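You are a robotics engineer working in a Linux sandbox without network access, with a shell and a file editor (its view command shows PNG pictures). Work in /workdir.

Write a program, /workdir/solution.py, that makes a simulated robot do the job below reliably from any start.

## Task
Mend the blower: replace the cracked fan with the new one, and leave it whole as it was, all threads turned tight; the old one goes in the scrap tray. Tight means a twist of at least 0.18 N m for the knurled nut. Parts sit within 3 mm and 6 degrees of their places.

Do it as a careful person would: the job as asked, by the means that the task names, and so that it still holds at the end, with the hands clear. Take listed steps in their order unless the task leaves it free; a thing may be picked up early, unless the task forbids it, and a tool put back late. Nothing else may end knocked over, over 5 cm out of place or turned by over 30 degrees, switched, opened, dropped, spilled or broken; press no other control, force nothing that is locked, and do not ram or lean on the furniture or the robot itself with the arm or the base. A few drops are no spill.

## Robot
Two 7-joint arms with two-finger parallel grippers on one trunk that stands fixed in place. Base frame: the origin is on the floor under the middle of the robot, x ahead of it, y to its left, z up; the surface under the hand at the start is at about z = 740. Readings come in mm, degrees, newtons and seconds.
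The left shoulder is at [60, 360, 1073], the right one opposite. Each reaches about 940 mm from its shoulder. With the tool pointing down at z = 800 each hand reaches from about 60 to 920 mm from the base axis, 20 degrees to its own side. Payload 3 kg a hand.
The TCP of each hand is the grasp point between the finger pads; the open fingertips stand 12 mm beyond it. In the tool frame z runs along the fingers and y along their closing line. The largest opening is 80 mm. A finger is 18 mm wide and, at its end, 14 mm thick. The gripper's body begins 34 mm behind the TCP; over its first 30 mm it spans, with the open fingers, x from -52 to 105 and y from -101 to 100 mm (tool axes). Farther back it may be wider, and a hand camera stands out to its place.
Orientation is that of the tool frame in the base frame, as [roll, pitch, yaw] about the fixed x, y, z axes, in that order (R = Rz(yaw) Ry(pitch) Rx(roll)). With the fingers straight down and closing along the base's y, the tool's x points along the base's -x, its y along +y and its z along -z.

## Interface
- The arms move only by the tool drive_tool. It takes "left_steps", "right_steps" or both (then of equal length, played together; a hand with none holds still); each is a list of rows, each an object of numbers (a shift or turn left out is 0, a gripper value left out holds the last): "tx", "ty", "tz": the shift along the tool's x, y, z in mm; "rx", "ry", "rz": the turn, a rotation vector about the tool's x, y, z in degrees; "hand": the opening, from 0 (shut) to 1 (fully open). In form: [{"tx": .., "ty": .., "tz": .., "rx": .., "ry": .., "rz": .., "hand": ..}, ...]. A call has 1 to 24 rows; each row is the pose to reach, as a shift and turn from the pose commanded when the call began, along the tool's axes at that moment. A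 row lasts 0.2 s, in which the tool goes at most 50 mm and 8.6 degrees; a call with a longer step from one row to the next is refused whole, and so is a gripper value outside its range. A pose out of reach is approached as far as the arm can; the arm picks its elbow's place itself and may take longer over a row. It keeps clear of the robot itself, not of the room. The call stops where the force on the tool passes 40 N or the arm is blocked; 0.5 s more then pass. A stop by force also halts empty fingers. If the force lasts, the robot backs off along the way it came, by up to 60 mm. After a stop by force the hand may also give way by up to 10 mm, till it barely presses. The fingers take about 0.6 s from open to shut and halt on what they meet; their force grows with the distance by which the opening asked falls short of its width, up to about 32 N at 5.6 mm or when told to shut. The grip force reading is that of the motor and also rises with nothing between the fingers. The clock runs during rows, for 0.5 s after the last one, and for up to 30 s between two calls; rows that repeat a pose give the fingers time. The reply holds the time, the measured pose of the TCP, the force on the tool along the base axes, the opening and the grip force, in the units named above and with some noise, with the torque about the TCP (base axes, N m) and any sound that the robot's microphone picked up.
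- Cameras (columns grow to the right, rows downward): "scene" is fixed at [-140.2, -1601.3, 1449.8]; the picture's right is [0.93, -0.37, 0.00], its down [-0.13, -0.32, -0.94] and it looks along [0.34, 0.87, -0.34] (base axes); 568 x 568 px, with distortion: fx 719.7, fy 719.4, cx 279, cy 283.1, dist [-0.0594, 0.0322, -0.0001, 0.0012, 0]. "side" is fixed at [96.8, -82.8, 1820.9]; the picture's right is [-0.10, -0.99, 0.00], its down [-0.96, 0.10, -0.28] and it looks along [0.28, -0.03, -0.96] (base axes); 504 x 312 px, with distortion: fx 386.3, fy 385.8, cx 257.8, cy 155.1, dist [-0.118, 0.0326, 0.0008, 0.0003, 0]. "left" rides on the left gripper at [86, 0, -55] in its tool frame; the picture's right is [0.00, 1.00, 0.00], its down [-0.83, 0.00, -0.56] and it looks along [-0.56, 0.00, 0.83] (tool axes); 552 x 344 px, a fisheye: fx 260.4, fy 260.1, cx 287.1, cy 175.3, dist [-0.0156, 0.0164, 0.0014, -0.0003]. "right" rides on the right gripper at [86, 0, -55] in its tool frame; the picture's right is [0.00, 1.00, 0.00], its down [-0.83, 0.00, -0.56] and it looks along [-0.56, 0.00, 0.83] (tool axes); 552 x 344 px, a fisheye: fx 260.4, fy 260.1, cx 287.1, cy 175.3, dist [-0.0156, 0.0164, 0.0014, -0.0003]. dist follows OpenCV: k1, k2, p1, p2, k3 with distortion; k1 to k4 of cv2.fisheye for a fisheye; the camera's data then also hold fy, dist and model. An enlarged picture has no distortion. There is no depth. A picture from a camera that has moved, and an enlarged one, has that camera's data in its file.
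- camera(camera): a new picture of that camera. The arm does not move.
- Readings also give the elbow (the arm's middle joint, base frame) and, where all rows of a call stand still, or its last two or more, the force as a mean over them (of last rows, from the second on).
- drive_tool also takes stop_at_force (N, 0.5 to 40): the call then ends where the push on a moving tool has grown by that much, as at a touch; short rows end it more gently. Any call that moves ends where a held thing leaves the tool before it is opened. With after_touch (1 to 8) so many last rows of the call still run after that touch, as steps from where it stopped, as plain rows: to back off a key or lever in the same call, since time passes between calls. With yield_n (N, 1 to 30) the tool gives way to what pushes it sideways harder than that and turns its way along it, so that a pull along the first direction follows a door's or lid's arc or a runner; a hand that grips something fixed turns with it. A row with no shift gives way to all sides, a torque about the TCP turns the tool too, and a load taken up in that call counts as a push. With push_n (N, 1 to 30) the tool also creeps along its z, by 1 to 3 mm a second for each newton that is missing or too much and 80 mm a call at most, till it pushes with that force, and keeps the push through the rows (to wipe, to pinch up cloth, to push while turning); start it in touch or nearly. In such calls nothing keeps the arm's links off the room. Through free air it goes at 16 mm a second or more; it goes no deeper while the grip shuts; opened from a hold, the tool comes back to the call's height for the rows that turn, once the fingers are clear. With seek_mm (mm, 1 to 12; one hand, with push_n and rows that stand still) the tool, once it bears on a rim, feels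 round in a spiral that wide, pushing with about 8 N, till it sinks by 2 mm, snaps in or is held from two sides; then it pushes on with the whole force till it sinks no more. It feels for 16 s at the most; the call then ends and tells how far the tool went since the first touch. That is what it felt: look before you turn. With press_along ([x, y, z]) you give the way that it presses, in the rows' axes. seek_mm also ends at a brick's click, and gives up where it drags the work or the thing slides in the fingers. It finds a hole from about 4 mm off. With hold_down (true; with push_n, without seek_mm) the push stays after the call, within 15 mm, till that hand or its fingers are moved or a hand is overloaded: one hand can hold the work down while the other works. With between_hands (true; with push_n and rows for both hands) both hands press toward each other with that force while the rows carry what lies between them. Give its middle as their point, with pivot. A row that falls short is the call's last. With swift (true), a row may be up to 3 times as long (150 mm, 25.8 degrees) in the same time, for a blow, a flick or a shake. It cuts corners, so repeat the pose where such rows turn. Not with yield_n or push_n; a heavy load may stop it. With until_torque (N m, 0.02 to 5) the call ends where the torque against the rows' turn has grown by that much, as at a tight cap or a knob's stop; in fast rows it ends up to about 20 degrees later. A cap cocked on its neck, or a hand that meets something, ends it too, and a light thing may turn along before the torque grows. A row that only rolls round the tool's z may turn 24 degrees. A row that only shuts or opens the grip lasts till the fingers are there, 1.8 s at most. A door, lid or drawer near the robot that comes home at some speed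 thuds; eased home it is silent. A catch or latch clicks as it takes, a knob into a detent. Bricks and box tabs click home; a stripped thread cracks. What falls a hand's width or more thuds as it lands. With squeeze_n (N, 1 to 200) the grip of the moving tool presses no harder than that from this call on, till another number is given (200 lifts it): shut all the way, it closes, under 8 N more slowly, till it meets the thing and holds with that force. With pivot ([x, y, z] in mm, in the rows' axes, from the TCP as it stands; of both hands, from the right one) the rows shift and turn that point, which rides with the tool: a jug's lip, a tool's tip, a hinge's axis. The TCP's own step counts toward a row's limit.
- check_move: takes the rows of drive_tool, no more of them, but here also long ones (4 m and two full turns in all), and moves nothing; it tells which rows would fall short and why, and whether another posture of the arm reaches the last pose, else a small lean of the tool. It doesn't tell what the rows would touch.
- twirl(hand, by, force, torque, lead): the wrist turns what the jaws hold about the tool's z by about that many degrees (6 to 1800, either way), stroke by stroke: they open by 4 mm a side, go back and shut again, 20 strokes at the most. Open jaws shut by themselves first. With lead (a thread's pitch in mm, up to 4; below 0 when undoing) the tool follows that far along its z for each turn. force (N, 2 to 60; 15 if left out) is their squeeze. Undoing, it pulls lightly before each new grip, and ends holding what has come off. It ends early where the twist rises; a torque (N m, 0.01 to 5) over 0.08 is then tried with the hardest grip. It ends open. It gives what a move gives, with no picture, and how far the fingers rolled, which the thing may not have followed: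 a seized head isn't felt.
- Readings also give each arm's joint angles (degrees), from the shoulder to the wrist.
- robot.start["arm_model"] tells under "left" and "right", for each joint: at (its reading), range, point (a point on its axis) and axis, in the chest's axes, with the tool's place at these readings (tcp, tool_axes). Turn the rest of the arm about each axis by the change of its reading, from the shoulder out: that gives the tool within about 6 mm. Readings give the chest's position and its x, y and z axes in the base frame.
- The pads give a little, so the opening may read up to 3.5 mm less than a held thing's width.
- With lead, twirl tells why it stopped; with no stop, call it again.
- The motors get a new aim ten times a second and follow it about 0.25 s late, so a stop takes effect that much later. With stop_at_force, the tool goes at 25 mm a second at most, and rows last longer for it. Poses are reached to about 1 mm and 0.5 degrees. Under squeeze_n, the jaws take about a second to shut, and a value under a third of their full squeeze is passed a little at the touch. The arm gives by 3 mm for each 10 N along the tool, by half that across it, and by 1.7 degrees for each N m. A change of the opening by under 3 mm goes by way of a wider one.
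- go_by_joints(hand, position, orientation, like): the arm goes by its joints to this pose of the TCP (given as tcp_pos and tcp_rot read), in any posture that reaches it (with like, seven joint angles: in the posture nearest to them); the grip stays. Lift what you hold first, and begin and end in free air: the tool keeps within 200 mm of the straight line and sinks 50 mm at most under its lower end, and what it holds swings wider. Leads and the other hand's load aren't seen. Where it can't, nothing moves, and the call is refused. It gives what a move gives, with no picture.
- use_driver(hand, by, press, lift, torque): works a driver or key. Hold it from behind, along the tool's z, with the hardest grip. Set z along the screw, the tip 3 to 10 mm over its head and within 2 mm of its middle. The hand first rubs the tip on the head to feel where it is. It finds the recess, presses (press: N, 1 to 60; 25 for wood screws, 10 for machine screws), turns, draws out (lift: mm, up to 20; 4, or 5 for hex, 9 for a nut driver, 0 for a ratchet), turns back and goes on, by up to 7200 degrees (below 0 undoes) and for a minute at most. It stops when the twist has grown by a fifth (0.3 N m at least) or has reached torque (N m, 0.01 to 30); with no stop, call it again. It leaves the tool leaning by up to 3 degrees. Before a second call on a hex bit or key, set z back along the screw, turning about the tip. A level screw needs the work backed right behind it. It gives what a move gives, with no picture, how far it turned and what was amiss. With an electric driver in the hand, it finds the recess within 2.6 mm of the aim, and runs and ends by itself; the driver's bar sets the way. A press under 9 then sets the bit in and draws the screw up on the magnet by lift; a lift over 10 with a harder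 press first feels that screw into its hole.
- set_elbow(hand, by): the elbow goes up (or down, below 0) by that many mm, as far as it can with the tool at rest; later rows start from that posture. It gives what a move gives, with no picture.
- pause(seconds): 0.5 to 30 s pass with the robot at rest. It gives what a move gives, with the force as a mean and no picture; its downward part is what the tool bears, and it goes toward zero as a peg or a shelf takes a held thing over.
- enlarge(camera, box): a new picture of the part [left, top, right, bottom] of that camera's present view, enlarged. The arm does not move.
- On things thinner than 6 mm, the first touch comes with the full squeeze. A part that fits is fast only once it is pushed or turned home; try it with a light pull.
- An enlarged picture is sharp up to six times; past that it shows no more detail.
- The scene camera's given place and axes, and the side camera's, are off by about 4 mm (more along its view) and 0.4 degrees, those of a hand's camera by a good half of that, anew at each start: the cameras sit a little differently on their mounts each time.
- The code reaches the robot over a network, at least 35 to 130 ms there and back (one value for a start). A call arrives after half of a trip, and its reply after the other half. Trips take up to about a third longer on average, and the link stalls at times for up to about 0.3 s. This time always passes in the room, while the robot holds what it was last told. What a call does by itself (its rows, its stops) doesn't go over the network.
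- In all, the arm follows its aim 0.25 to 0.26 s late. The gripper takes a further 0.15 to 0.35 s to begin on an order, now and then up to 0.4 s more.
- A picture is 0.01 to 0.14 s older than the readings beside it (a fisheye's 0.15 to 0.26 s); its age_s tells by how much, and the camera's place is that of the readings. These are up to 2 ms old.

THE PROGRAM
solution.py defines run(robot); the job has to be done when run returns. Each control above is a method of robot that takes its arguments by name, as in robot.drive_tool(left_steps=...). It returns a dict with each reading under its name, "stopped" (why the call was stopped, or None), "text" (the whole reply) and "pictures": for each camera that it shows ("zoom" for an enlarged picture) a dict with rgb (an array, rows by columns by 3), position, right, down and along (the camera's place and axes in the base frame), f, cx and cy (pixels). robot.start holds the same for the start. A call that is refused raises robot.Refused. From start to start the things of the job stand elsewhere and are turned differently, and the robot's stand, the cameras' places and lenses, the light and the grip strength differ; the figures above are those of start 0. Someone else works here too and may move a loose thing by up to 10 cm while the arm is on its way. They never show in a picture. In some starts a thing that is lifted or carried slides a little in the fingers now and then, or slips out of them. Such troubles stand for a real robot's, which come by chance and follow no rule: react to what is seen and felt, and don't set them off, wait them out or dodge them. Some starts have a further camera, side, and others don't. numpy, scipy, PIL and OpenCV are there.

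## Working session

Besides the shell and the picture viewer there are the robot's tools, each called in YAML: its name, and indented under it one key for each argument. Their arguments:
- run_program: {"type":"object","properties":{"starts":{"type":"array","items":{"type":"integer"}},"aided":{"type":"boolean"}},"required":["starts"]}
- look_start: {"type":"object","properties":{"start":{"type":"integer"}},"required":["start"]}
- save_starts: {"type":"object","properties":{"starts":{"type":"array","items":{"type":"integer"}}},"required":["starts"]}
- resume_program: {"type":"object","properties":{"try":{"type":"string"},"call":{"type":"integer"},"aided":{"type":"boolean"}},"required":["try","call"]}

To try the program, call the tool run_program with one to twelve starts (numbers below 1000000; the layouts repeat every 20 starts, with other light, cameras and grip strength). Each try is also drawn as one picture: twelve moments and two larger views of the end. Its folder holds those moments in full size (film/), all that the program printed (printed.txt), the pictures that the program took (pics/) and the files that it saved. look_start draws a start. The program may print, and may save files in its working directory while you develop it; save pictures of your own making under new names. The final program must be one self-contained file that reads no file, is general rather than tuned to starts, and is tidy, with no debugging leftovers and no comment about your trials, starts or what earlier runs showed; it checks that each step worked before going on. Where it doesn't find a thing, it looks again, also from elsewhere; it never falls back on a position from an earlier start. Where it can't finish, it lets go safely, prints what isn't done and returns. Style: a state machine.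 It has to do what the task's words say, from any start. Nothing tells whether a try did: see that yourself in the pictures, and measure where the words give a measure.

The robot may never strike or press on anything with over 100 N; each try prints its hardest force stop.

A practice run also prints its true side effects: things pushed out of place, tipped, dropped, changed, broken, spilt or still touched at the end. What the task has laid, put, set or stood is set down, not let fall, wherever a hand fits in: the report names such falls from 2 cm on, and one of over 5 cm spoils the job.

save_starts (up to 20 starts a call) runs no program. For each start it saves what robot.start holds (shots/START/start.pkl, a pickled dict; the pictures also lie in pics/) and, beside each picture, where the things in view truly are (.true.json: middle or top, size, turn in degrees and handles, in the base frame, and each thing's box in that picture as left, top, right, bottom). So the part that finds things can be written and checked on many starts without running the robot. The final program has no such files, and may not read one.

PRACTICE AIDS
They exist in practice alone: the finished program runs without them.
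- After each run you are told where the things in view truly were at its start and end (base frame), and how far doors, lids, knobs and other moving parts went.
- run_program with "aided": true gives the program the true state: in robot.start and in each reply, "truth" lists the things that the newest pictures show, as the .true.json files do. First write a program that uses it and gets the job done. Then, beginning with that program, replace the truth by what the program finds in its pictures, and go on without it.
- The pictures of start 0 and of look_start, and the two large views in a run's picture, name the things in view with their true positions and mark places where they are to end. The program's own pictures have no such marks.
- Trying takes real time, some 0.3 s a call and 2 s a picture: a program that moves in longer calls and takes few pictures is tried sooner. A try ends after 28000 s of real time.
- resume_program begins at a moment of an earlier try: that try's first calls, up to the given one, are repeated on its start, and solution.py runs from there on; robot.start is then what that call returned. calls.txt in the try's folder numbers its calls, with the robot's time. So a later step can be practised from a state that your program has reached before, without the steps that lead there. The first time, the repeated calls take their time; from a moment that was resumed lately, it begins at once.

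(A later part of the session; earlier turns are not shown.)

run_program:
  starts: [713,714,715,716,717,718,719,720,721,722,723,724]

```text
start 713: the program ran to its end; ended at 444 s after 251 calls; force stops 0; side effects: none; picture: runs/056_start713/film.png
truly, at the start (base frame, mm): fan housing middle [547.0, -16.0, 796.0], turned -77.0 degrees; fan middle [504.0, 293.0, 758.0], turned -116.0 degrees; knurled nut middle [547.0, -16.0, 839.0], turned -77.0 degrees; fan guard middle [547.0, -16.0, 858.0], turned -77.0 degrees; cracked fan middle [543.0, -19.0, 814.0], turned -77.0 degrees; scrap top [490.0, -367.0, 744.0], turned -68.0 degrees; scrap tray middle [490.0, -367.0, 755.0], turned -68.0 degrees; leaflet middle [831.0, -10.0, 873.0], turned -96.0 degrees
truly, at the end (base frame, mm): fan housing middle [547.0, -16.0, 796.0], turned -77.0 degrees; fan middle [546.0, -11.0, 814.0], turned 163.0 degrees; knurled nut middle [547.0, -16.0, 839.0], turned 68.0 degrees; fan guard middle [547.0, -16.0, 858.0], turned -77.0 degrees; cracked fan middle [488.0, -368.0, 762.0], turned -79.0 degrees; scrap top [490.0, -367.0, 744.0], turned -68.0 degrees; scrap tray middle [490.0, -367.0, 755.0], turned -68.0 degrees
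The blower is mended.

start 714: the program ran to its end; ended at 433 s after 251 calls; force stops 0; side effects: none; picture: runs/056_start714/film.png
truly, at the start (base frame, mm): fan housing middle [494.0, 74.0, 796.0], turned -48.0 degrees; fan middle [589.0, 406.0, 758.0], turned -71.0 degrees; knurled nut middle [494.0, 74.0, 839.0], turned -48.0 degrees; fan guard middle [494.0, 74.0, 858.0], turned -48.0 degrees; cracked fan middle [492.0, 69.0, 814.0], turned -48.0 degrees; scrap top [651.0, -246.0, 744.0], turned -88.0 degrees; scrap tray middle [651.0, -246.0, 755.0], turned -88.0 degrees
truly, at the end (base frame, mm): fan housing middle [491.0, 71.0, 796.0], turned -48.0 degrees; fan middle [489.0, 66.0, 814.0], turned -51.0 degrees; knurled nut middle [491.0, 71.0, 839.0], turned 78.0 degrees; fan guard middle [491.0, 71.0, 858.0], turned -49.0 degrees; cracked fan middle [652.0, -252.0, 762.0], turned -48.0 degrees; scrap top [651.0, -246.0, 744.0], turned -88.0 degrees
The blower is mended.

start 715: the program ran to its end; ended at 426 s after 251 calls; force stops 0; side effects: none; picture: runs/056_start715/film.png
truly, at the start (base frame, mm): fan housing middle [458.0, -130.0, 796.0], turned -122.0 degrees; fan middle [649.0, 138.0, 758.0], turned -147.0 degrees; knurled nut middle [458.0, -130.0, 839.0], turned -122.0 degrees; fan guard middle [458.0, -130.0, 858.0], turned -122.0 degrees; cracked fan middle [453.0, -130.0, 814.0], turned -122.0 degrees; scrap top [498.0, -477.0, 744.0], turned -105.0 degrees; scrap tray middle [498.0, -477.0, 755.0], turned -105.0 degrees; leaflet middle [793.0, -241.0, 873.0], turned -101.0 degrees
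truly, at the end (base frame, mm): fan housing middle [458.0, -132.0, 796.0], turned -120.0 degrees; fan middle [452.0, -131.0, 814.0], turned -120.0 degrees; knurled nut middle [458.0, -132.0, 839.0], turned 27.0 degrees; fan guard middle [458.0, -132.0, 858.0], turned -121.0 degrees; cracked fan middle [491.0, -473.0, 762.0], turned -121.0 degrees; scrap top [498.0, -477.0, 744.0], turned -105.0 degrees; scrap tray middle [498.0, -477.0, 755.0], turned -105.0 degrees
The blower is mended.

start 716: the program ran to its end; ended at 444 s after 258 calls; force stops 0; side effects: none; picture: runs/056_start716/film.png
truly, at the start (base frame, mm): fan housing middle [440.0, 54.0, 796.0], turned -115.0 degrees; fan middle [630.0, 321.0, 758.0], turned -72.0 degrees; knurled nut middle [440.0, 54.0, 839.0], turned -115.0 degrees; fan guard middle [440.0, 54.0, 858.0], turned -115.0 degrees; cracked fan middle [435.0, 54.0, 814.0], turned -115.0 degrees; scrap top [462.0, -263.0, 744.0], turned -115.0 degrees; scrap tray middle [462.0, -263.0, 755.0], turned -115.0 degrees; leaflet middle [760.0, -21.0, 873.0], turned -85.0 degrees
truly, at the end (base frame, mm): fan housing middle [439.0, 56.0, 796.0], turned -114.0 degrees; fan middle [433.0, 56.0, 814.0], turned -110.0 degrees; knurled nut middle [439.0, 56.0, 839.0], turned 23.0 degrees; fan guard middle [439.0, 56.0, 858.0], turned -115.0 degrees; cracked fan middle [456.0, -263.0, 762.0], turned -112.0 degrees; scrap top [462.0, -263.0, 744.0], turned -115.0 degrees; scrap tray middle [462.0, -263.0, 755.0], turned -115.0 degrees
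The blower is mended.

start 717: the program ran to its end; ended at 435 s after 252 calls; force stops 0; side effects: none; picture: runs/056_start717/film.png
truly, at the start (base frame, mm): fan housing middle [462.0, -23.0, 796.0], turned -83.0 degrees; fan middle [677.0, 200.0, 758.0], turned -5.0 degrees; knurled nut middle [462.0, -23.0, 839.0], turned -83.0 degrees; fan guard middle [462.0, -23.0, 858.0], turned -83.0 degrees; cracked fan middle [457.0, -26.0, 814.0], turned -83.0 degrees; scrap top [486.0, -279.0, 744.0], turned -93.0 degrees; scrap tray middle [486.0, -279.0, 755.0], turned -93.0 degrees; leaflet middle [757.0, -237.0, 873.0], turned -98.0 degrees
truly, at the end (base frame, mm): fan housing middle [463.0, -22.0, 796.0], turned -82.0 degrees; fan middle [459.0, -25.0, 814.0], turned -80.0 degrees; knurled nut middle [463.0, -22.0, 839.0], turned 58.0 degrees; fan guard middle [463.0, -22.0, 858.0], turned -83.0 degrees; cracked fan middle [483.0, -281.0, 762.0], turned -80.0 degrees; scrap top [486.0, -279.0, 744.0], turned -93.0 degrees; scrap tray middle [486.0, -279.0, 755.0], turned -93.0 degrees
The blower is mended.

start 718: the program ran to its end; ended at 441 s after 263 calls; force stops 0; side effects: none; picture: runs/056_start718/film.png
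truly, at the start (base frame, mm): fan housing middle [510.0, -59.0, 796.0], turned -86.0 degrees; fan middle [528.0, 232.0, 758.0], turned 37.0 degrees; knurled nut middle [510.0, -59.0, 839.0], turned -86.0 degrees; fan guard middle [510.0, -59.0, 858.0], turned -86.0 degrees; cracked fan middle [506.0, -62.0, 814.0], turned -86.0 degrees; scrap top [433.0, -346.0, 744.0], turned -79.0 degrees; scrap tray middle [433.0, -346.0, 755.0], turned -79.0 degrees; leaflet middle [779.0, -3.0, 873.0], turned -94.0 degrees
truly, at the end (base frame, mm): fan housing middle [507.0, -58.0, 796.0], turned -85.0 degrees; fan middle [511.0, -60.0, 814.0], turned 34.0 degrees; knurled nut middle [507.0, -58.0, 839.0], turned 40.0 degrees; fan guard middle [507.0, -58.0, 858.0], turned -85.0 degrees; cracked fan middle [430.0, -346.0, 762.0], turned -83.0 degrees; scrap top [433.0, -346.0, 744.0], turned -79.0 degrees; scrap tray middle [433.0, -346.0, 755.0], turned -79.0 degrees
The blower is mended.

start 719: the program ran to its end; ended at 479 s after 274 calls; force stops 0; side effects: none; picture: runs/056_start719/film.png
truly, at the start (base frame, mm): fan housing middle [413.0, 65.0, 796.0], turned -51.0 degrees; fan middle [525.0, 387.0, 758.0], turned 39.0 degrees; knurled nut middle [413.0, 65.0, 839.0], turned -51.0 degrees; fan guard middle [413.0, 65.0, 858.0], turned -51.0 degrees; cracked fan middle [411.0, 60.0, 814.0], turned -51.0 degrees; scrap top [489.0, -292.0, 744.0], turned -97.0 degrees; leaflet middle [738.0, -109.0, 873.0], turned -86.0 degrees; scrap tray middle [489.0, -292.0, 755.0], turned -97.0 degrees
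truly, at the end (base frame, mm): fan housing middle [411.0, 64.0, 796.0], turned -51.0 degrees; fan middle [416.0, 64.0, 814.0], turned 65.0 degrees; knurled nut middle [411.0, 64.0, 839.0], turned 81.0 degrees; fan guard middle [411.0, 64.0, 858.0], turned -50.0 degrees; cracked fan middle [486.0, -297.0, 762.0], turned -47.0 degrees; scrap top [489.0, -292.0, 744.0], turned -97.0 degrees; scrap tray middle [489.0, -292.0, 755.0], turned -97.0 degrees
The blower is mended.

start 720: the program ran to its end; ended at 422 s after 258 calls; force stops 0; side effects: none; picture: runs/056_start720/film.png
truly, at the start (base frame, mm): fan housing middle [418.0, -18.0, 796.0], turned -91.0 degrees; fan middle [405.0, 229.0, 758.0], turned -69.0 degrees; knurled nut middle [418.0, -18.0, 839.0], turned -91.0 degrees; fan guard middle [418.0, -18.0, 858.0], turned -91.0 degrees; cracked fan middle [413.0, -20.0, 814.0], turned -91.0 degrees; scrap top [415.0, -377.0, 744.0], turned -110.0 degrees; leaflet middle [725.0, -114.0, 873.0], turned -78.0 degrees; scrap tray middle [415.0, -377.0, 755.0], turned -110.0 degrees
truly, at the end (base frame, mm): fan housing middle [416.0, -17.0, 796.0], turned -90.0 degrees; fan middle [411.0, -19.0, 814.0], turned -90.0 degrees; knurled nut middle [416.0, -17.0, 839.0], turned 39.0 degrees; fan guard middle [416.0, -17.0, 858.0], turned -91.0 degrees; cracked fan middle [415.0, -380.0, 762.0], turned -89.0 degrees; scrap top [415.0, -377.0, 744.0], turned -110.0 degrees; scrap tray middle [415.0, -377.0, 755.0], turned -110.0 degrees
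The blower is mended.

start 721: the program ran to its end; ended at 458 s after 278 calls; force stops 0; side effects: none; picture: runs/056_start721/film.png
truly, at the start (base frame, mm): fan housing middle [445.0, 58.0, 796.0], turned -61.0 degrees; fan middle [509.0, 408.0, 758.0], turned 29.0 degrees; knurled nut middle [445.0, 58.0, 839.0], turned -61.0 degrees; fan guard middle [445.0, 58.0, 858.0], turned -61.0 degrees; cracked fan middle [442.0, 54.0, 814.0], turned -61.0 degrees; scrap top [466.0, -334.0, 744.0], turned -119.0 degrees; leaflet middle [797.0, -60.0, 873.0], turned -96.0 degrees; scrap tray middle [466.0, -334.0, 755.0], turned -119.0 degrees
truly, at the end (base frame, mm): fan housing middle [443.0, 55.0, 796.0], turned -60.0 degrees; fan middle [440.0, 51.0, 814.0], turned -60.0 degrees; knurled nut middle [443.0, 55.0, 839.0], turned -128.0 degrees; fan guard middle [443.0, 55.0, 858.0], turned -60.0 degrees; cracked fan middle [463.0, -341.0, 762.0], turned -60.0 degrees; scrap top [466.0, -334.0, 744.0], turned -119.0 degrees; scrap tray middle [466.0, -334.0, 755.0], turned -119.0 degrees
The blower is mended.

start 722: the program ran to its end; ended at 472 s after 280 calls; force stops 0; side effects: none; picture: runs/056_start722/film.png
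truly, at the start (base frame, mm): fan housing middle [433.0, 16.0, 796.0], turned -44.0 degrees; fan middle [531.0, 382.0, 758.0], turned 10.0 degrees; knurled nut middle [433.0, 16.0, 839.0], turned -44.0 degrees; fan guard middle [433.0, 16.0, 858.0], turned -44.0 degrees; cracked fan middle [432.0, 11.0, 814.0], turned -44.0 degrees; scrap top [456.0, -294.0, 744.0], turned -90.0 degrees; scrap tray middle [456.0, -294.0, 755.0], turned -90.0 degrees; leaflet middle [733.0, 23.0, 873.0], turned -83.0 degrees
truly, at the end (base frame, mm): fan housing middle [431.0, 17.0, 796.0], turned -43.0 degrees; fan middle [430.0, 12.0, 814.0], turned -47.0 degrees; knurled nut middle [431.0, 17.0, 839.0], turned 78.0 degrees; fan guard middle [431.0, 17.0, 858.0], turned -45.0 degrees; cracked fan middle [451.0, -299.0, 762.0], turned -42.0 degrees; scrap top [456.0, -294.0, 744.0], turned -90.0 degrees; scrap tray middle [456.0, -294.0, 755.0], turned -90.0 degrees
Could not pick up the new fan: the fingers shut to 0 mm, which is not the new fan.
The blower is mended.

start 723: the program ran to its end; ended at 444 s after 276 calls; force stops 0; side effects: none; picture: runs/056_start723/film.png
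truly, at the start (base frame, mm): fan housing middle [635.0, -44.0, 796.0], turned -66.0 degrees; fan middle [691.0, 288.0, 758.0], turned 170.0 degrees; knurled nut middle [635.0, -44.0, 839.0], turned -66.0 degrees; fan guard middle [635.0, -44.0, 858.0], turned -66.0 degrees; cracked fan middle [632.0, -48.0, 814.0], turned -66.0 degrees; scrap top [503.0, -382.0, 744.0], turned -93.0 degrees; scrap tray middle [503.0, -382.0, 755.0], turned -93.0 degrees; leaflet middle [925.0, -106.0, 873.0], turned -86.0 degrees
truly, at the end (base frame, mm): fan housing middle [636.0, -42.0, 796.0], turned -66.0 degrees; fan middle [634.0, -37.0, 814.0], turned 172.0 degrees; knurled nut middle [636.0, -42.0, 839.0], turned 61.0 degrees; fan guard middle [636.0, -42.0, 858.0], turned -66.0 degrees; cracked fan middle [496.0, -385.0, 762.0], turned -66.0 degrees; scrap top [503.0, -382.0, 744.0], turned -93.0 degrees; scrap tray middle [503.0, -382.0, 755.0], turned -93.0 degrees
The blower is mended.

start 724: the program ran to its end; ended at 463 s after 260 calls; force stops 0; side effects: none; picture: runs/056_start724/film.png
truly, at the start (base frame, mm): fan housing middle [520.0, 113.0, 796.0], turned -67.0 degrees; fan middle [438.0, 379.0, 758.0], turned -21.0 degrees; knurled nut middle [520.0, 113.0, 839.0], turned -67.0 degrees; fan guard middle [520.0, 113.0, 858.0], turned -67.0 degrees; cracked fan middle [516.0, 109.0, 814.0], turned -67.0 degrees; scrap top [443.0, -267.0, 744.0], turned -105.0 degrees; leaflet middle [790.0, -59.0, 873.0], turned -89.0 degrees
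truly, at the end (base frame, mm): fan housing middle [519.0, 114.0, 796.0], turned -67.0 degrees; fan middle [516.0, 110.0, 814.0], turned -69.0 degrees; knurled nut middle [519.0, 114.0, 839.0], turned 78.0 degrees; fan guard middle [519.0, 114.0, 858.0], turned -67.0 degrees; cracked fan middle [440.0, -270.0, 762.0], turned -67.0 degrees; scrap top [443.0, -267.0, 744.0], turned -105.0 degrees; scrap tray middle [443.0, -267.0, 755.0], turned -105.0 degrees
The blower is mended.
```

View /workdir/runs/056_start722/film.png

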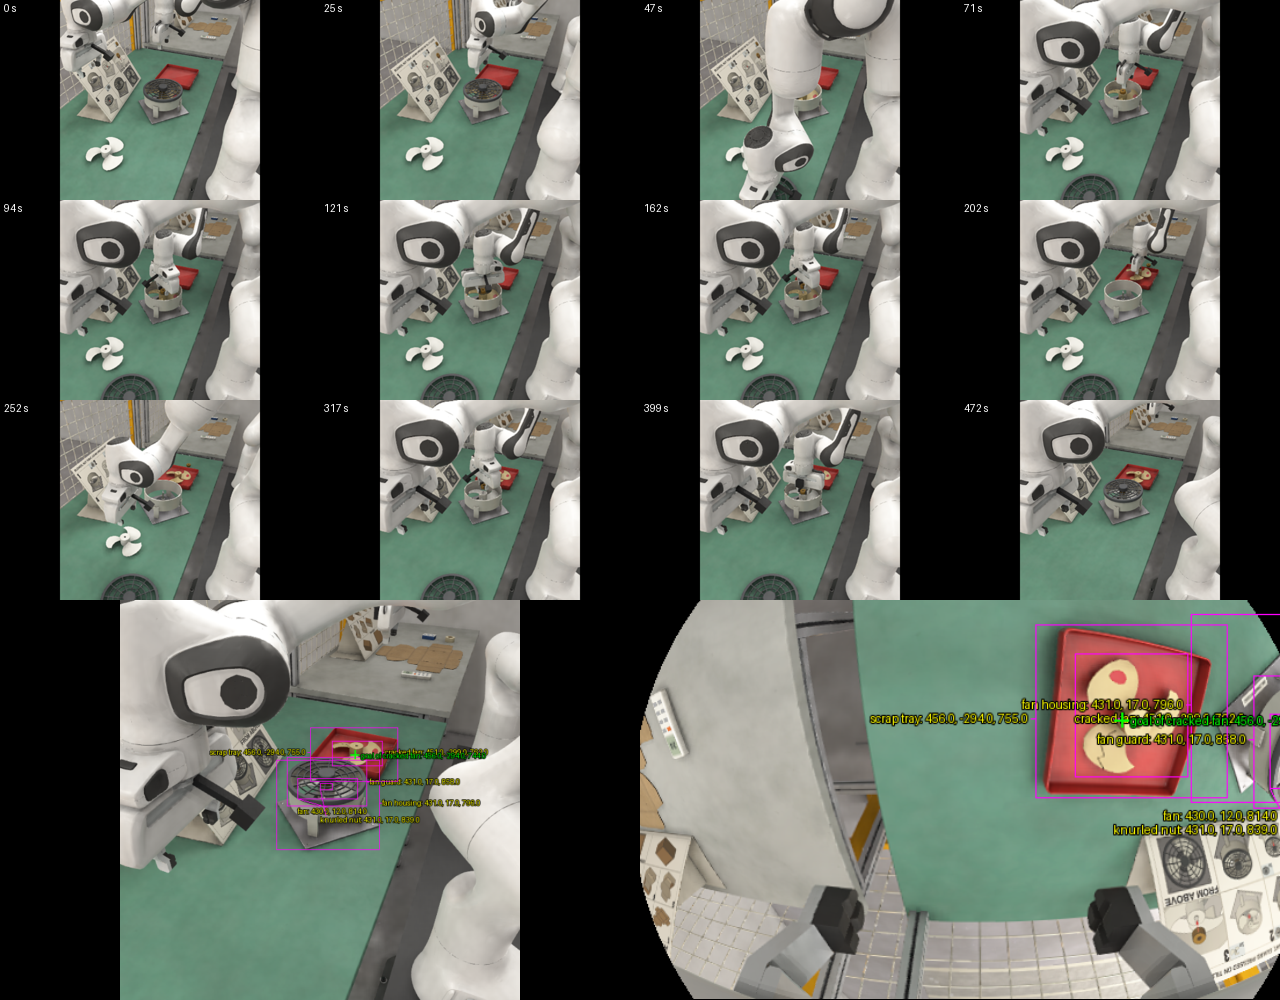

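run_program:
  starts: [725,726,727,728,729,730,731,732,733,734,735,736]

```text
start 725: the program ran to its end; ended at 448 s after 267 calls; force stops 0; side effects: none; picture: runs/057_start725/film.png
truly, at the start (base frame, mm): fan housing middle [443.0, -81.0, 796.0], turned -141.0 degrees; fan middle [606.0, 186.0, 758.0], turned -96.0 degrees; knurled nut middle [443.0, -81.0, 839.0], turned -141.0 degrees; fan guard middle [443.0, -81.0, 858.0], turned -141.0 degrees; cracked fan middle [439.0, -79.0, 814.0], turned -141.0 degrees; scrap top [478.0, -397.0, 744.0], turned -123.0 degrees; scrap tray middle [478.0, -397.0, 755.0], turned -123.0 degrees; leaflet middle [769.0, -158.0, 873.0], turned -91.0 degrees
truly, at the end (base frame, mm): fan housing middle [442.0, -83.0, 796.0], turned -140.0 degrees; fan middle [438.0, -81.0, 814.0], turned -143.0 degrees; knurled nut middle [442.0, -83.0, 839.0], turned -33.0 degrees; fan guard middle [442.0, -83.0, 858.0], turned -140.0 degrees; cracked fan middle [473.0, -397.0, 762.0], turned -140.0 degrees; scrap top [478.0, -397.0, 744.0], turned -123.0 degrees; scrap tray middle [478.0, -397.0, 755.0], turned -123.0 degrees
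The blower is mended.

start 726: the program ran to its end; ended at 612 s after 372 calls; force stops 0; side effects: none; picture: runs/057_start726/film.png
truly, at the start (base frame, mm): fan housing middle [441.0, -133.0, 796.0], turned -93.0 degrees; fan middle [453.0, 202.0, 758.0], turned -10.0 degrees; knurled nut middle [441.0, -133.0, 839.0], turned -93.0 degrees; fan guard middle [441.0, -133.0, 858.0], turned -93.0 degrees; cracked fan middle [436.0, -135.0, 814.0], turned -93.0 degrees; scrap top [437.0, -418.0, 744.0], turned -75.0 degrees; scrap tray middle [437.0, -418.0, 755.0], turned -75.0 degrees; leaflet middle [776.0, -195.0, 873.0], turned -100.0 degrees
truly, at the end (base frame, mm): fan housing middle [439.0, -134.0, 796.0], turned -92.0 degrees; fan middle [439.0, -129.0, 814.0], turned 161.0 degrees; knurled nut middle [439.0, -134.0, 839.0], turned -15.0 degrees; fan guard middle [439.0, -134.0, 858.0], turned -92.0 degrees; cracked fan middle [433.0, -424.0, 762.0], turned -92.0 degrees; scrap top [437.0, -418.0, 744.0], turned -75.0 degrees; scrap tray middle [437.0, -418.0, 755.0], turned -75.0 degrees
Could not pick up the nut: the fingers shut to 0 mm, which is not the nut.
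Could not bring the nut to the shaft: the nut has left the fingers.
The nut is upside down; turning it over.
Could not bring the guard to the housing: the guard has left the fingers.
The blower is mended.

start 727: the program ran to its end; ended at 430 s after 266 calls; force stops 0; side effects: none; picture: runs/057_start727/film.png
truly, at the start (base frame, mm): fan housing middle [519.0, -190.0, 796.0], turned -73.0 degrees; fan middle [491.0, 80.0, 758.0], turned 165.0 degrees; knurled nut middle [519.0, -190.0, 839.0], turned -73.0 degrees; fan guard middle [519.0, -190.0, 858.0], turned -73.0 degrees; cracked fan middle [515.0, -194.0, 814.0], turned -73.0 degrees; scrap top [534.0, -455.0, 744.0], turned -93.0 degrees; scrap tray middle [534.0, -455.0, 755.0], turned -93.0 degrees; leaflet middle [827.0, -235.0, 873.0], turned -81.0 degrees
truly, at the end (base frame, mm): fan housing middle [518.0, -193.0, 796.0], turned -72.0 degrees; fan middle [517.0, -187.0, 814.0], turned 167.0 degrees; knurled nut middle [518.0, -193.0, 839.0], turned 52.0 degrees; fan guard middle [518.0, -193.0, 858.0], turned -73.0 degrees; cracked fan middle [526.0, -460.0, 762.0], turned -72.0 degrees; scrap top [534.0, -455.0, 744.0], turned -93.0 degrees; scrap tray middle [534.0, -455.0, 755.0], turned -93.0 degrees
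The blower is mended.

start 728: the program ran to its end; ended at 443 s after 266 calls; force stops 0; side effects: none; picture: runs/057_start728/film.png
truly, at the start (base frame, mm): fan housing middle [544.0, 31.0, 796.0], turned -93.0 degrees; fan middle [685.0, 448.0, 758.0], turned -124.0 degrees; knurled nut middle [544.0, 31.0, 839.0], turned -93.0 degrees; fan guard middle [544.0, 31.0, 858.0], turned -93.0 degrees; cracked fan middle [539.0, 29.0, 814.0], turned -93.0 degrees; scrap top [621.0, -260.0, 744.0], turned -82.0 degrees; scrap tray middle [621.0, -260.0, 755.0], turned -82.0 degrees
truly, at the end (base frame, mm): fan housing middle [542.0, 32.0, 796.0], turned -94.0 degrees; fan middle [542.0, 37.0, 814.0], turned 148.0 degrees; knurled nut middle [542.0, 32.0, 839.0], turned 7.0 degrees; fan guard middle [542.0, 32.0, 858.0], turned -95.0 degrees; cracked fan middle [617.0, -260.0, 762.0], turned -93.0 degrees; scrap top [621.0, -260.0, 744.0], turned -82.0 degrees; scrap tray middle [621.0, -260.0, 755.0], turned -82.0 degrees
The blower is mended.

start 729: the program ran to its end; ended at 465 s after 287 calls; force stops 0; side effects: none; picture: runs/057_start729/film.png
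truly, at the start (base frame, mm): fan housing middle [411.0, -46.0, 796.0], turned -107.0 degrees; fan middle [461.0, 323.0, 758.0], turned -152.0 degrees; knurled nut middle [411.0, -46.0, 839.0], turned -107.0 degrees; fan guard middle [411.0, -46.0, 858.0], turned -107.0 degrees; cracked fan middle [406.0, -47.0, 814.0], turned -107.0 degrees; scrap top [398.0, -344.0, 744.0], turned -66.0 degrees; leaflet middle [715.0, -1.0, 873.0], turned -99.0 degrees; scrap tray middle [398.0, -344.0, 755.0], turned -66.0 degrees
truly, at the end (base frame, mm): fan housing middle [410.0, -44.0, 796.0], turned -106.0 degrees; fan middle [412.0, -39.0, 814.0], turned 136.0 degrees; knurled nut middle [410.0, -44.0, 839.0], turned 40.0 degrees; fan guard middle [410.0, -44.0, 858.0], turned -106.0 degrees; cracked fan middle [394.0, -342.0, 762.0], turned -108.0 degrees; scrap top [398.0, -344.0, 744.0], turned -66.0 degrees; scrap tray middle [398.0, -344.0, 755.0], turned -66.0 degrees
Could not lay the cracked fan in the scrap tray: the cracked fan has left the fingers.
Could not lay the cracked fan in the scrap tray: the cracked fan has left the fingers.
The blower is mended.

start 730: the program ran to its end; ended at 638 s after 359 calls; force stops 0; side effects: none; picture: runs/057_start730/film.png
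truly, at the start (base frame, mm): fan housing middle [412.0, -124.0, 796.0], turned -87.0 degrees; fan middle [521.0, 149.0, 758.0], turned 88.0 degrees; knurled nut middle [412.0, -124.0, 839.0], turned -87.0 degrees; fan guard middle [412.0, -124.0, 858.0], turned -87.0 degrees; cracked fan middle [408.0, -126.0, 814.0], turned -87.0 degrees; scrap top [410.0, -491.0, 744.0], turned -114.0 degrees; scrap tray middle [410.0, -491.0, 755.0], turned -114.0 degrees; leaflet middle [724.0, -255.0, 873.0], turned -103.0 degrees
truly, at the end (base frame, mm): fan housing middle [409.0, -127.0, 796.0], turned -88.0 degrees; fan middle [414.0, -129.0, 814.0], turned 33.0 degrees; knurled nut middle [409.0, -127.0, 839.0], turned 65.0 degrees; fan guard middle [409.0, -127.0, 858.0], turned -87.0 degrees; cracked fan middle [404.0, -492.0, 762.0], turned -83.0 degrees; scrap top [410.0, -491.0, 744.0], turned -114.0 degrees; scrap tray middle [410.0, -491.0, 755.0], turned -114.0 degrees; leaflet middle [724.0, -255.0, 873.0], turned -103.0 degrees
Could not bring the new fan to the shaft: the new fan has left the fingers.
Could not bring the new fan to the shaft: the new fan has left the fingers.
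Could not pick up the nut: the fingers shut to 0 mm, which is not the nut.
The blower is mended.

start 731: the program ran to its end; ended at 453 s after 269 calls; force stops 0; side effects: none; picture: runs/057_start731/film.png
truly, at the start (base frame, mm): fan housing middle [441.0, -37.0, 796.0], turned -93.0 degrees; fan middle [417.0, 242.0, 758.0], turned 14.0 degrees; knurled nut middle [441.0, -37.0, 839.0], turned -93.0 degrees; fan guard middle [441.0, -37.0, 858.0], turned -93.0 degrees; cracked fan middle [436.0, -40.0, 814.0], turned -93.0 degrees; scrap top [408.0, -332.0, 744.0], turned -94.0 degrees; scrap tray middle [408.0, -332.0, 755.0], turned -94.0 degrees; leaflet middle [731.0, -66.0, 873.0], turned -99.0 degrees
truly, at the end (base frame, mm): fan housing middle [439.0, -41.0, 796.0], turned -92.0 degrees; fan middle [443.0, -44.0, 814.0], turned 29.0 degrees; knurled nut middle [439.0, -41.0, 839.0], turned 35.0 degrees; fan guard middle [439.0, -41.0, 858.0], turned -92.0 degrees; cracked fan middle [401.0, -335.0, 762.0], turned -92.0 degrees; scrap top [408.0, -332.0, 744.0], turned -94.0 degrees; scrap tray middle [408.0, -332.0, 755.0], turned -94.0 degrees
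The blower is mended.

start 732: the program ran to its end; ended at 434 s after 238 calls; force stops 0; side effects: none; picture: runs/057_start732/film.png
truly, at the start (base frame, mm): fan housing middle [448.0, -40.0, 796.0], turned -90.0 degrees; fan middle [602.0, 271.0, 758.0], turned -109.0 degrees; knurled nut middle [448.0, -40.0, 839.0], turned -90.0 degrees; fan guard middle [448.0, -40.0, 858.0], turned -90.0 degrees; cracked fan middle [443.0, -42.0, 814.0], turned -90.0 degrees; scrap top [412.0, -332.0, 744.0], turned -92.0 degrees; scrap tray middle [412.0, -332.0, 755.0], turned -92.0 degrees; leaflet middle [706.0, -97.0, 873.0], turned -95.0 degrees
truly, at the end (base frame, mm): fan housing middle [447.0, -39.0, 796.0], turned -90.0 degrees; fan middle [442.0, -41.0, 814.0], turned -88.0 degrees; knurled nut middle [447.0, -39.0, 839.0], turned 36.0 degrees; fan guard middle [447.0, -39.0, 858.0], turned -90.0 degrees; cracked fan middle [409.0, -335.0, 762.0], turned -89.0 degrees; scrap top [412.0, -332.0, 744.0], turned -92.0 degrees; scrap tray middle [412.0, -332.0, 755.0], turned -92.0 degrees
The blower is mended.

start 733: the program ran to its end; ended at 449 s after 266 calls; force stops 0; side effects: none; picture: runs/057_start733/film.png
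truly, at the start (base frame, mm): fan housing middle [547.0, -16.0, 796.0], turned -77.0 degrees; fan middle [504.0, 293.0, 758.0], turned -116.0 degrees; knurled nut middle [547.0, -16.0, 839.0], turned -77.0 degrees; fan guard middle [547.0, -16.0, 858.0], turned -77.0 degrees; cracked fan middle [543.0, -19.0, 814.0], turned -77.0 degrees; scrap top [490.0, -367.0, 744.0], turned -68.0 degrees; scrap tray middle [490.0, -367.0, 755.0], turned -68.0 degrees; leaflet middle [831.0, -10.0, 873.0], turned -96.0 degrees
truly, at the end (base frame, mm): fan housing middle [546.0, -16.0, 796.0], turned -77.0 degrees; fan middle [545.0, -10.0, 814.0], turned 163.0 degrees; knurled nut middle [546.0, -16.0, 839.0], turned 66.0 degrees; fan guard middle [546.0, -16.0, 858.0], turned -77.0 degrees; cracked fan middle [489.0, -370.0, 762.0], turned -76.0 degrees; scrap top [490.0, -367.0, 744.0], turned -68.0 degrees; scrap tray middle [490.0, -367.0, 755.0], turned -68.0 degrees
The blower is mended.

start 734: the program ran to its end; ended at 427 s after 252 calls; force stops 0; side effects: none; picture: runs/057_start734/film.png
truly, at the start (base frame, mm): fan housing middle [494.0, 74.0, 796.0], turned -48.0 degrees; fan middle [589.0, 406.0, 758.0], turned -71.0 degrees; knurled nut middle [494.0, 74.0, 839.0], turned -48.0 degrees; fan guard middle [494.0, 74.0, 858.0], turned -48.0 degrees; cracked fan middle [492.0, 69.0, 814.0], turned -48.0 degrees; scrap top [651.0, -246.0, 744.0], turned -88.0 degrees; scrap tray middle [651.0, -246.0, 755.0], turned -88.0 degrees
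truly, at the end (base frame, mm): fan housing middle [494.0, 75.0, 796.0], turned -49.0 degrees; fan middle [492.0, 70.0, 814.0], turned -51.0 degrees; knurled nut middle [494.0, 75.0, 839.0], turned 51.0 degrees; fan guard middle [494.0, 75.0, 858.0], turned -51.0 degrees; cracked fan middle [652.0, -246.0, 762.0], turned -48.0 degrees; scrap top [651.0, -246.0, 744.0], turned -88.0 degrees
The blower is mended.

start 735: the program ran to its end; ended at 458 s after 275 calls; force stops 0; side effects: none; picture: runs/057_start735/film.png
truly, at the start (base frame, mm): fan housing middle [458.0, -130.0, 796.0], turned -122.0 degrees; fan middle [649.0, 138.0, 758.0], turned -147.0 degrees; knurled nut middle [458.0, -130.0, 839.0], turned -122.0 degrees; fan guard middle [458.0, -130.0, 858.0], turned -122.0 degrees; cracked fan middle [453.0, -130.0, 814.0], turned -122.0 degrees; scrap top [499.0, -477.0, 744.0], turned -105.0 degrees; scrap tray middle [499.0, -477.0, 755.0], turned -105.0 degrees; leaflet middle [793.0, -241.0, 873.0], turned -101.0 degrees
truly, at the end (base frame, mm): fan housing middle [460.0, -128.0, 796.0], turned -122.0 degrees; fan middle [454.0, -128.0, 814.0], turned -118.0 degrees; knurled nut middle [460.0, -128.0, 839.0], turned 26.0 degrees; fan guard middle [460.0, -128.0, 858.0], turned -123.0 degrees; cracked fan middle [493.0, -473.0, 762.0], turned -119.0 degrees; scrap top [499.0, -477.0, 744.0], turned -105.0 degrees; scrap tray middle [499.0, -477.0, 755.0], turned -105.0 degrees
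The blower is mended.

start 736: the program ran to its end; ended at 473 s after 291 calls; force stops 0; side effects: none; picture: runs/057_start736/film.png
truly, at the start (base frame, mm): fan housing middle [440.0, 54.0, 796.0], turned -115.0 degrees; fan middle [630.0, 321.0, 758.0], turned -72.0 degrees; knurled nut middle [440.0, 54.0, 839.0], turned -115.0 degrees; fan guard middle [440.0, 54.0, 858.0], turned -115.0 degrees; cracked fan middle [435.0, 54.0, 814.0], turned -115.0 degrees; scrap top [462.0, -263.0, 744.0], turned -115.0 degrees; leaflet middle [760.0, -21.0, 873.0], turned -85.0 degrees; scrap tray middle [462.0, -263.0, 755.0], turned -115.0 degrees
truly, at the end (base frame, mm): fan housing middle [441.0, 56.0, 796.0], turned -114.0 degrees; fan middle [436.0, 56.0, 814.0], turned -112.0 degrees; knurled nut middle [441.0, 56.0, 839.0], turned 31.0 degrees; fan guard middle [441.0, 56.0, 858.0], turned -115.0 degrees; cracked fan middle [454.0, -270.0, 762.0], turned -109.0 degrees; scrap top [462.0, -263.0, 744.0], turned -115.0 degrees; scrap tray middle [462.0, -263.0, 755.0], turned -115.0 degrees
Could not bring the new fan to the shaft: the new fan has left the fingers.
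The blower is mended.
```

```bash
cd /workdir; for d in runs/053_* runs/056_* runs/057_*; do cmp -s solution.py $d/solution.py || echo differs $d; done
P=$(ls runs/05[367]_*/printed.txt); echo tries $(echo "$P" | wc -l) mended $(grep -l "is mended" $P | wc -l)
echo slips $(cat $P | grep -c "has left the fingers") in $(grep -l "has left the fingers" $P | wc -l)
echo empty grips $(cat $P | grep -c "shut to") in $(grep -l "shut to" $P | wc -l); echo flips $(cat $P | grep -c "upside down")
grep -c "hooks\|LOG(\|truth\|open(" solution.py; tail -4 solution.py
```

```text
tries 36 mended 36
slips 15 in 8
empty grips 4 in 4
flips 1
0


def run(robot):
    Job(robot).run()
```

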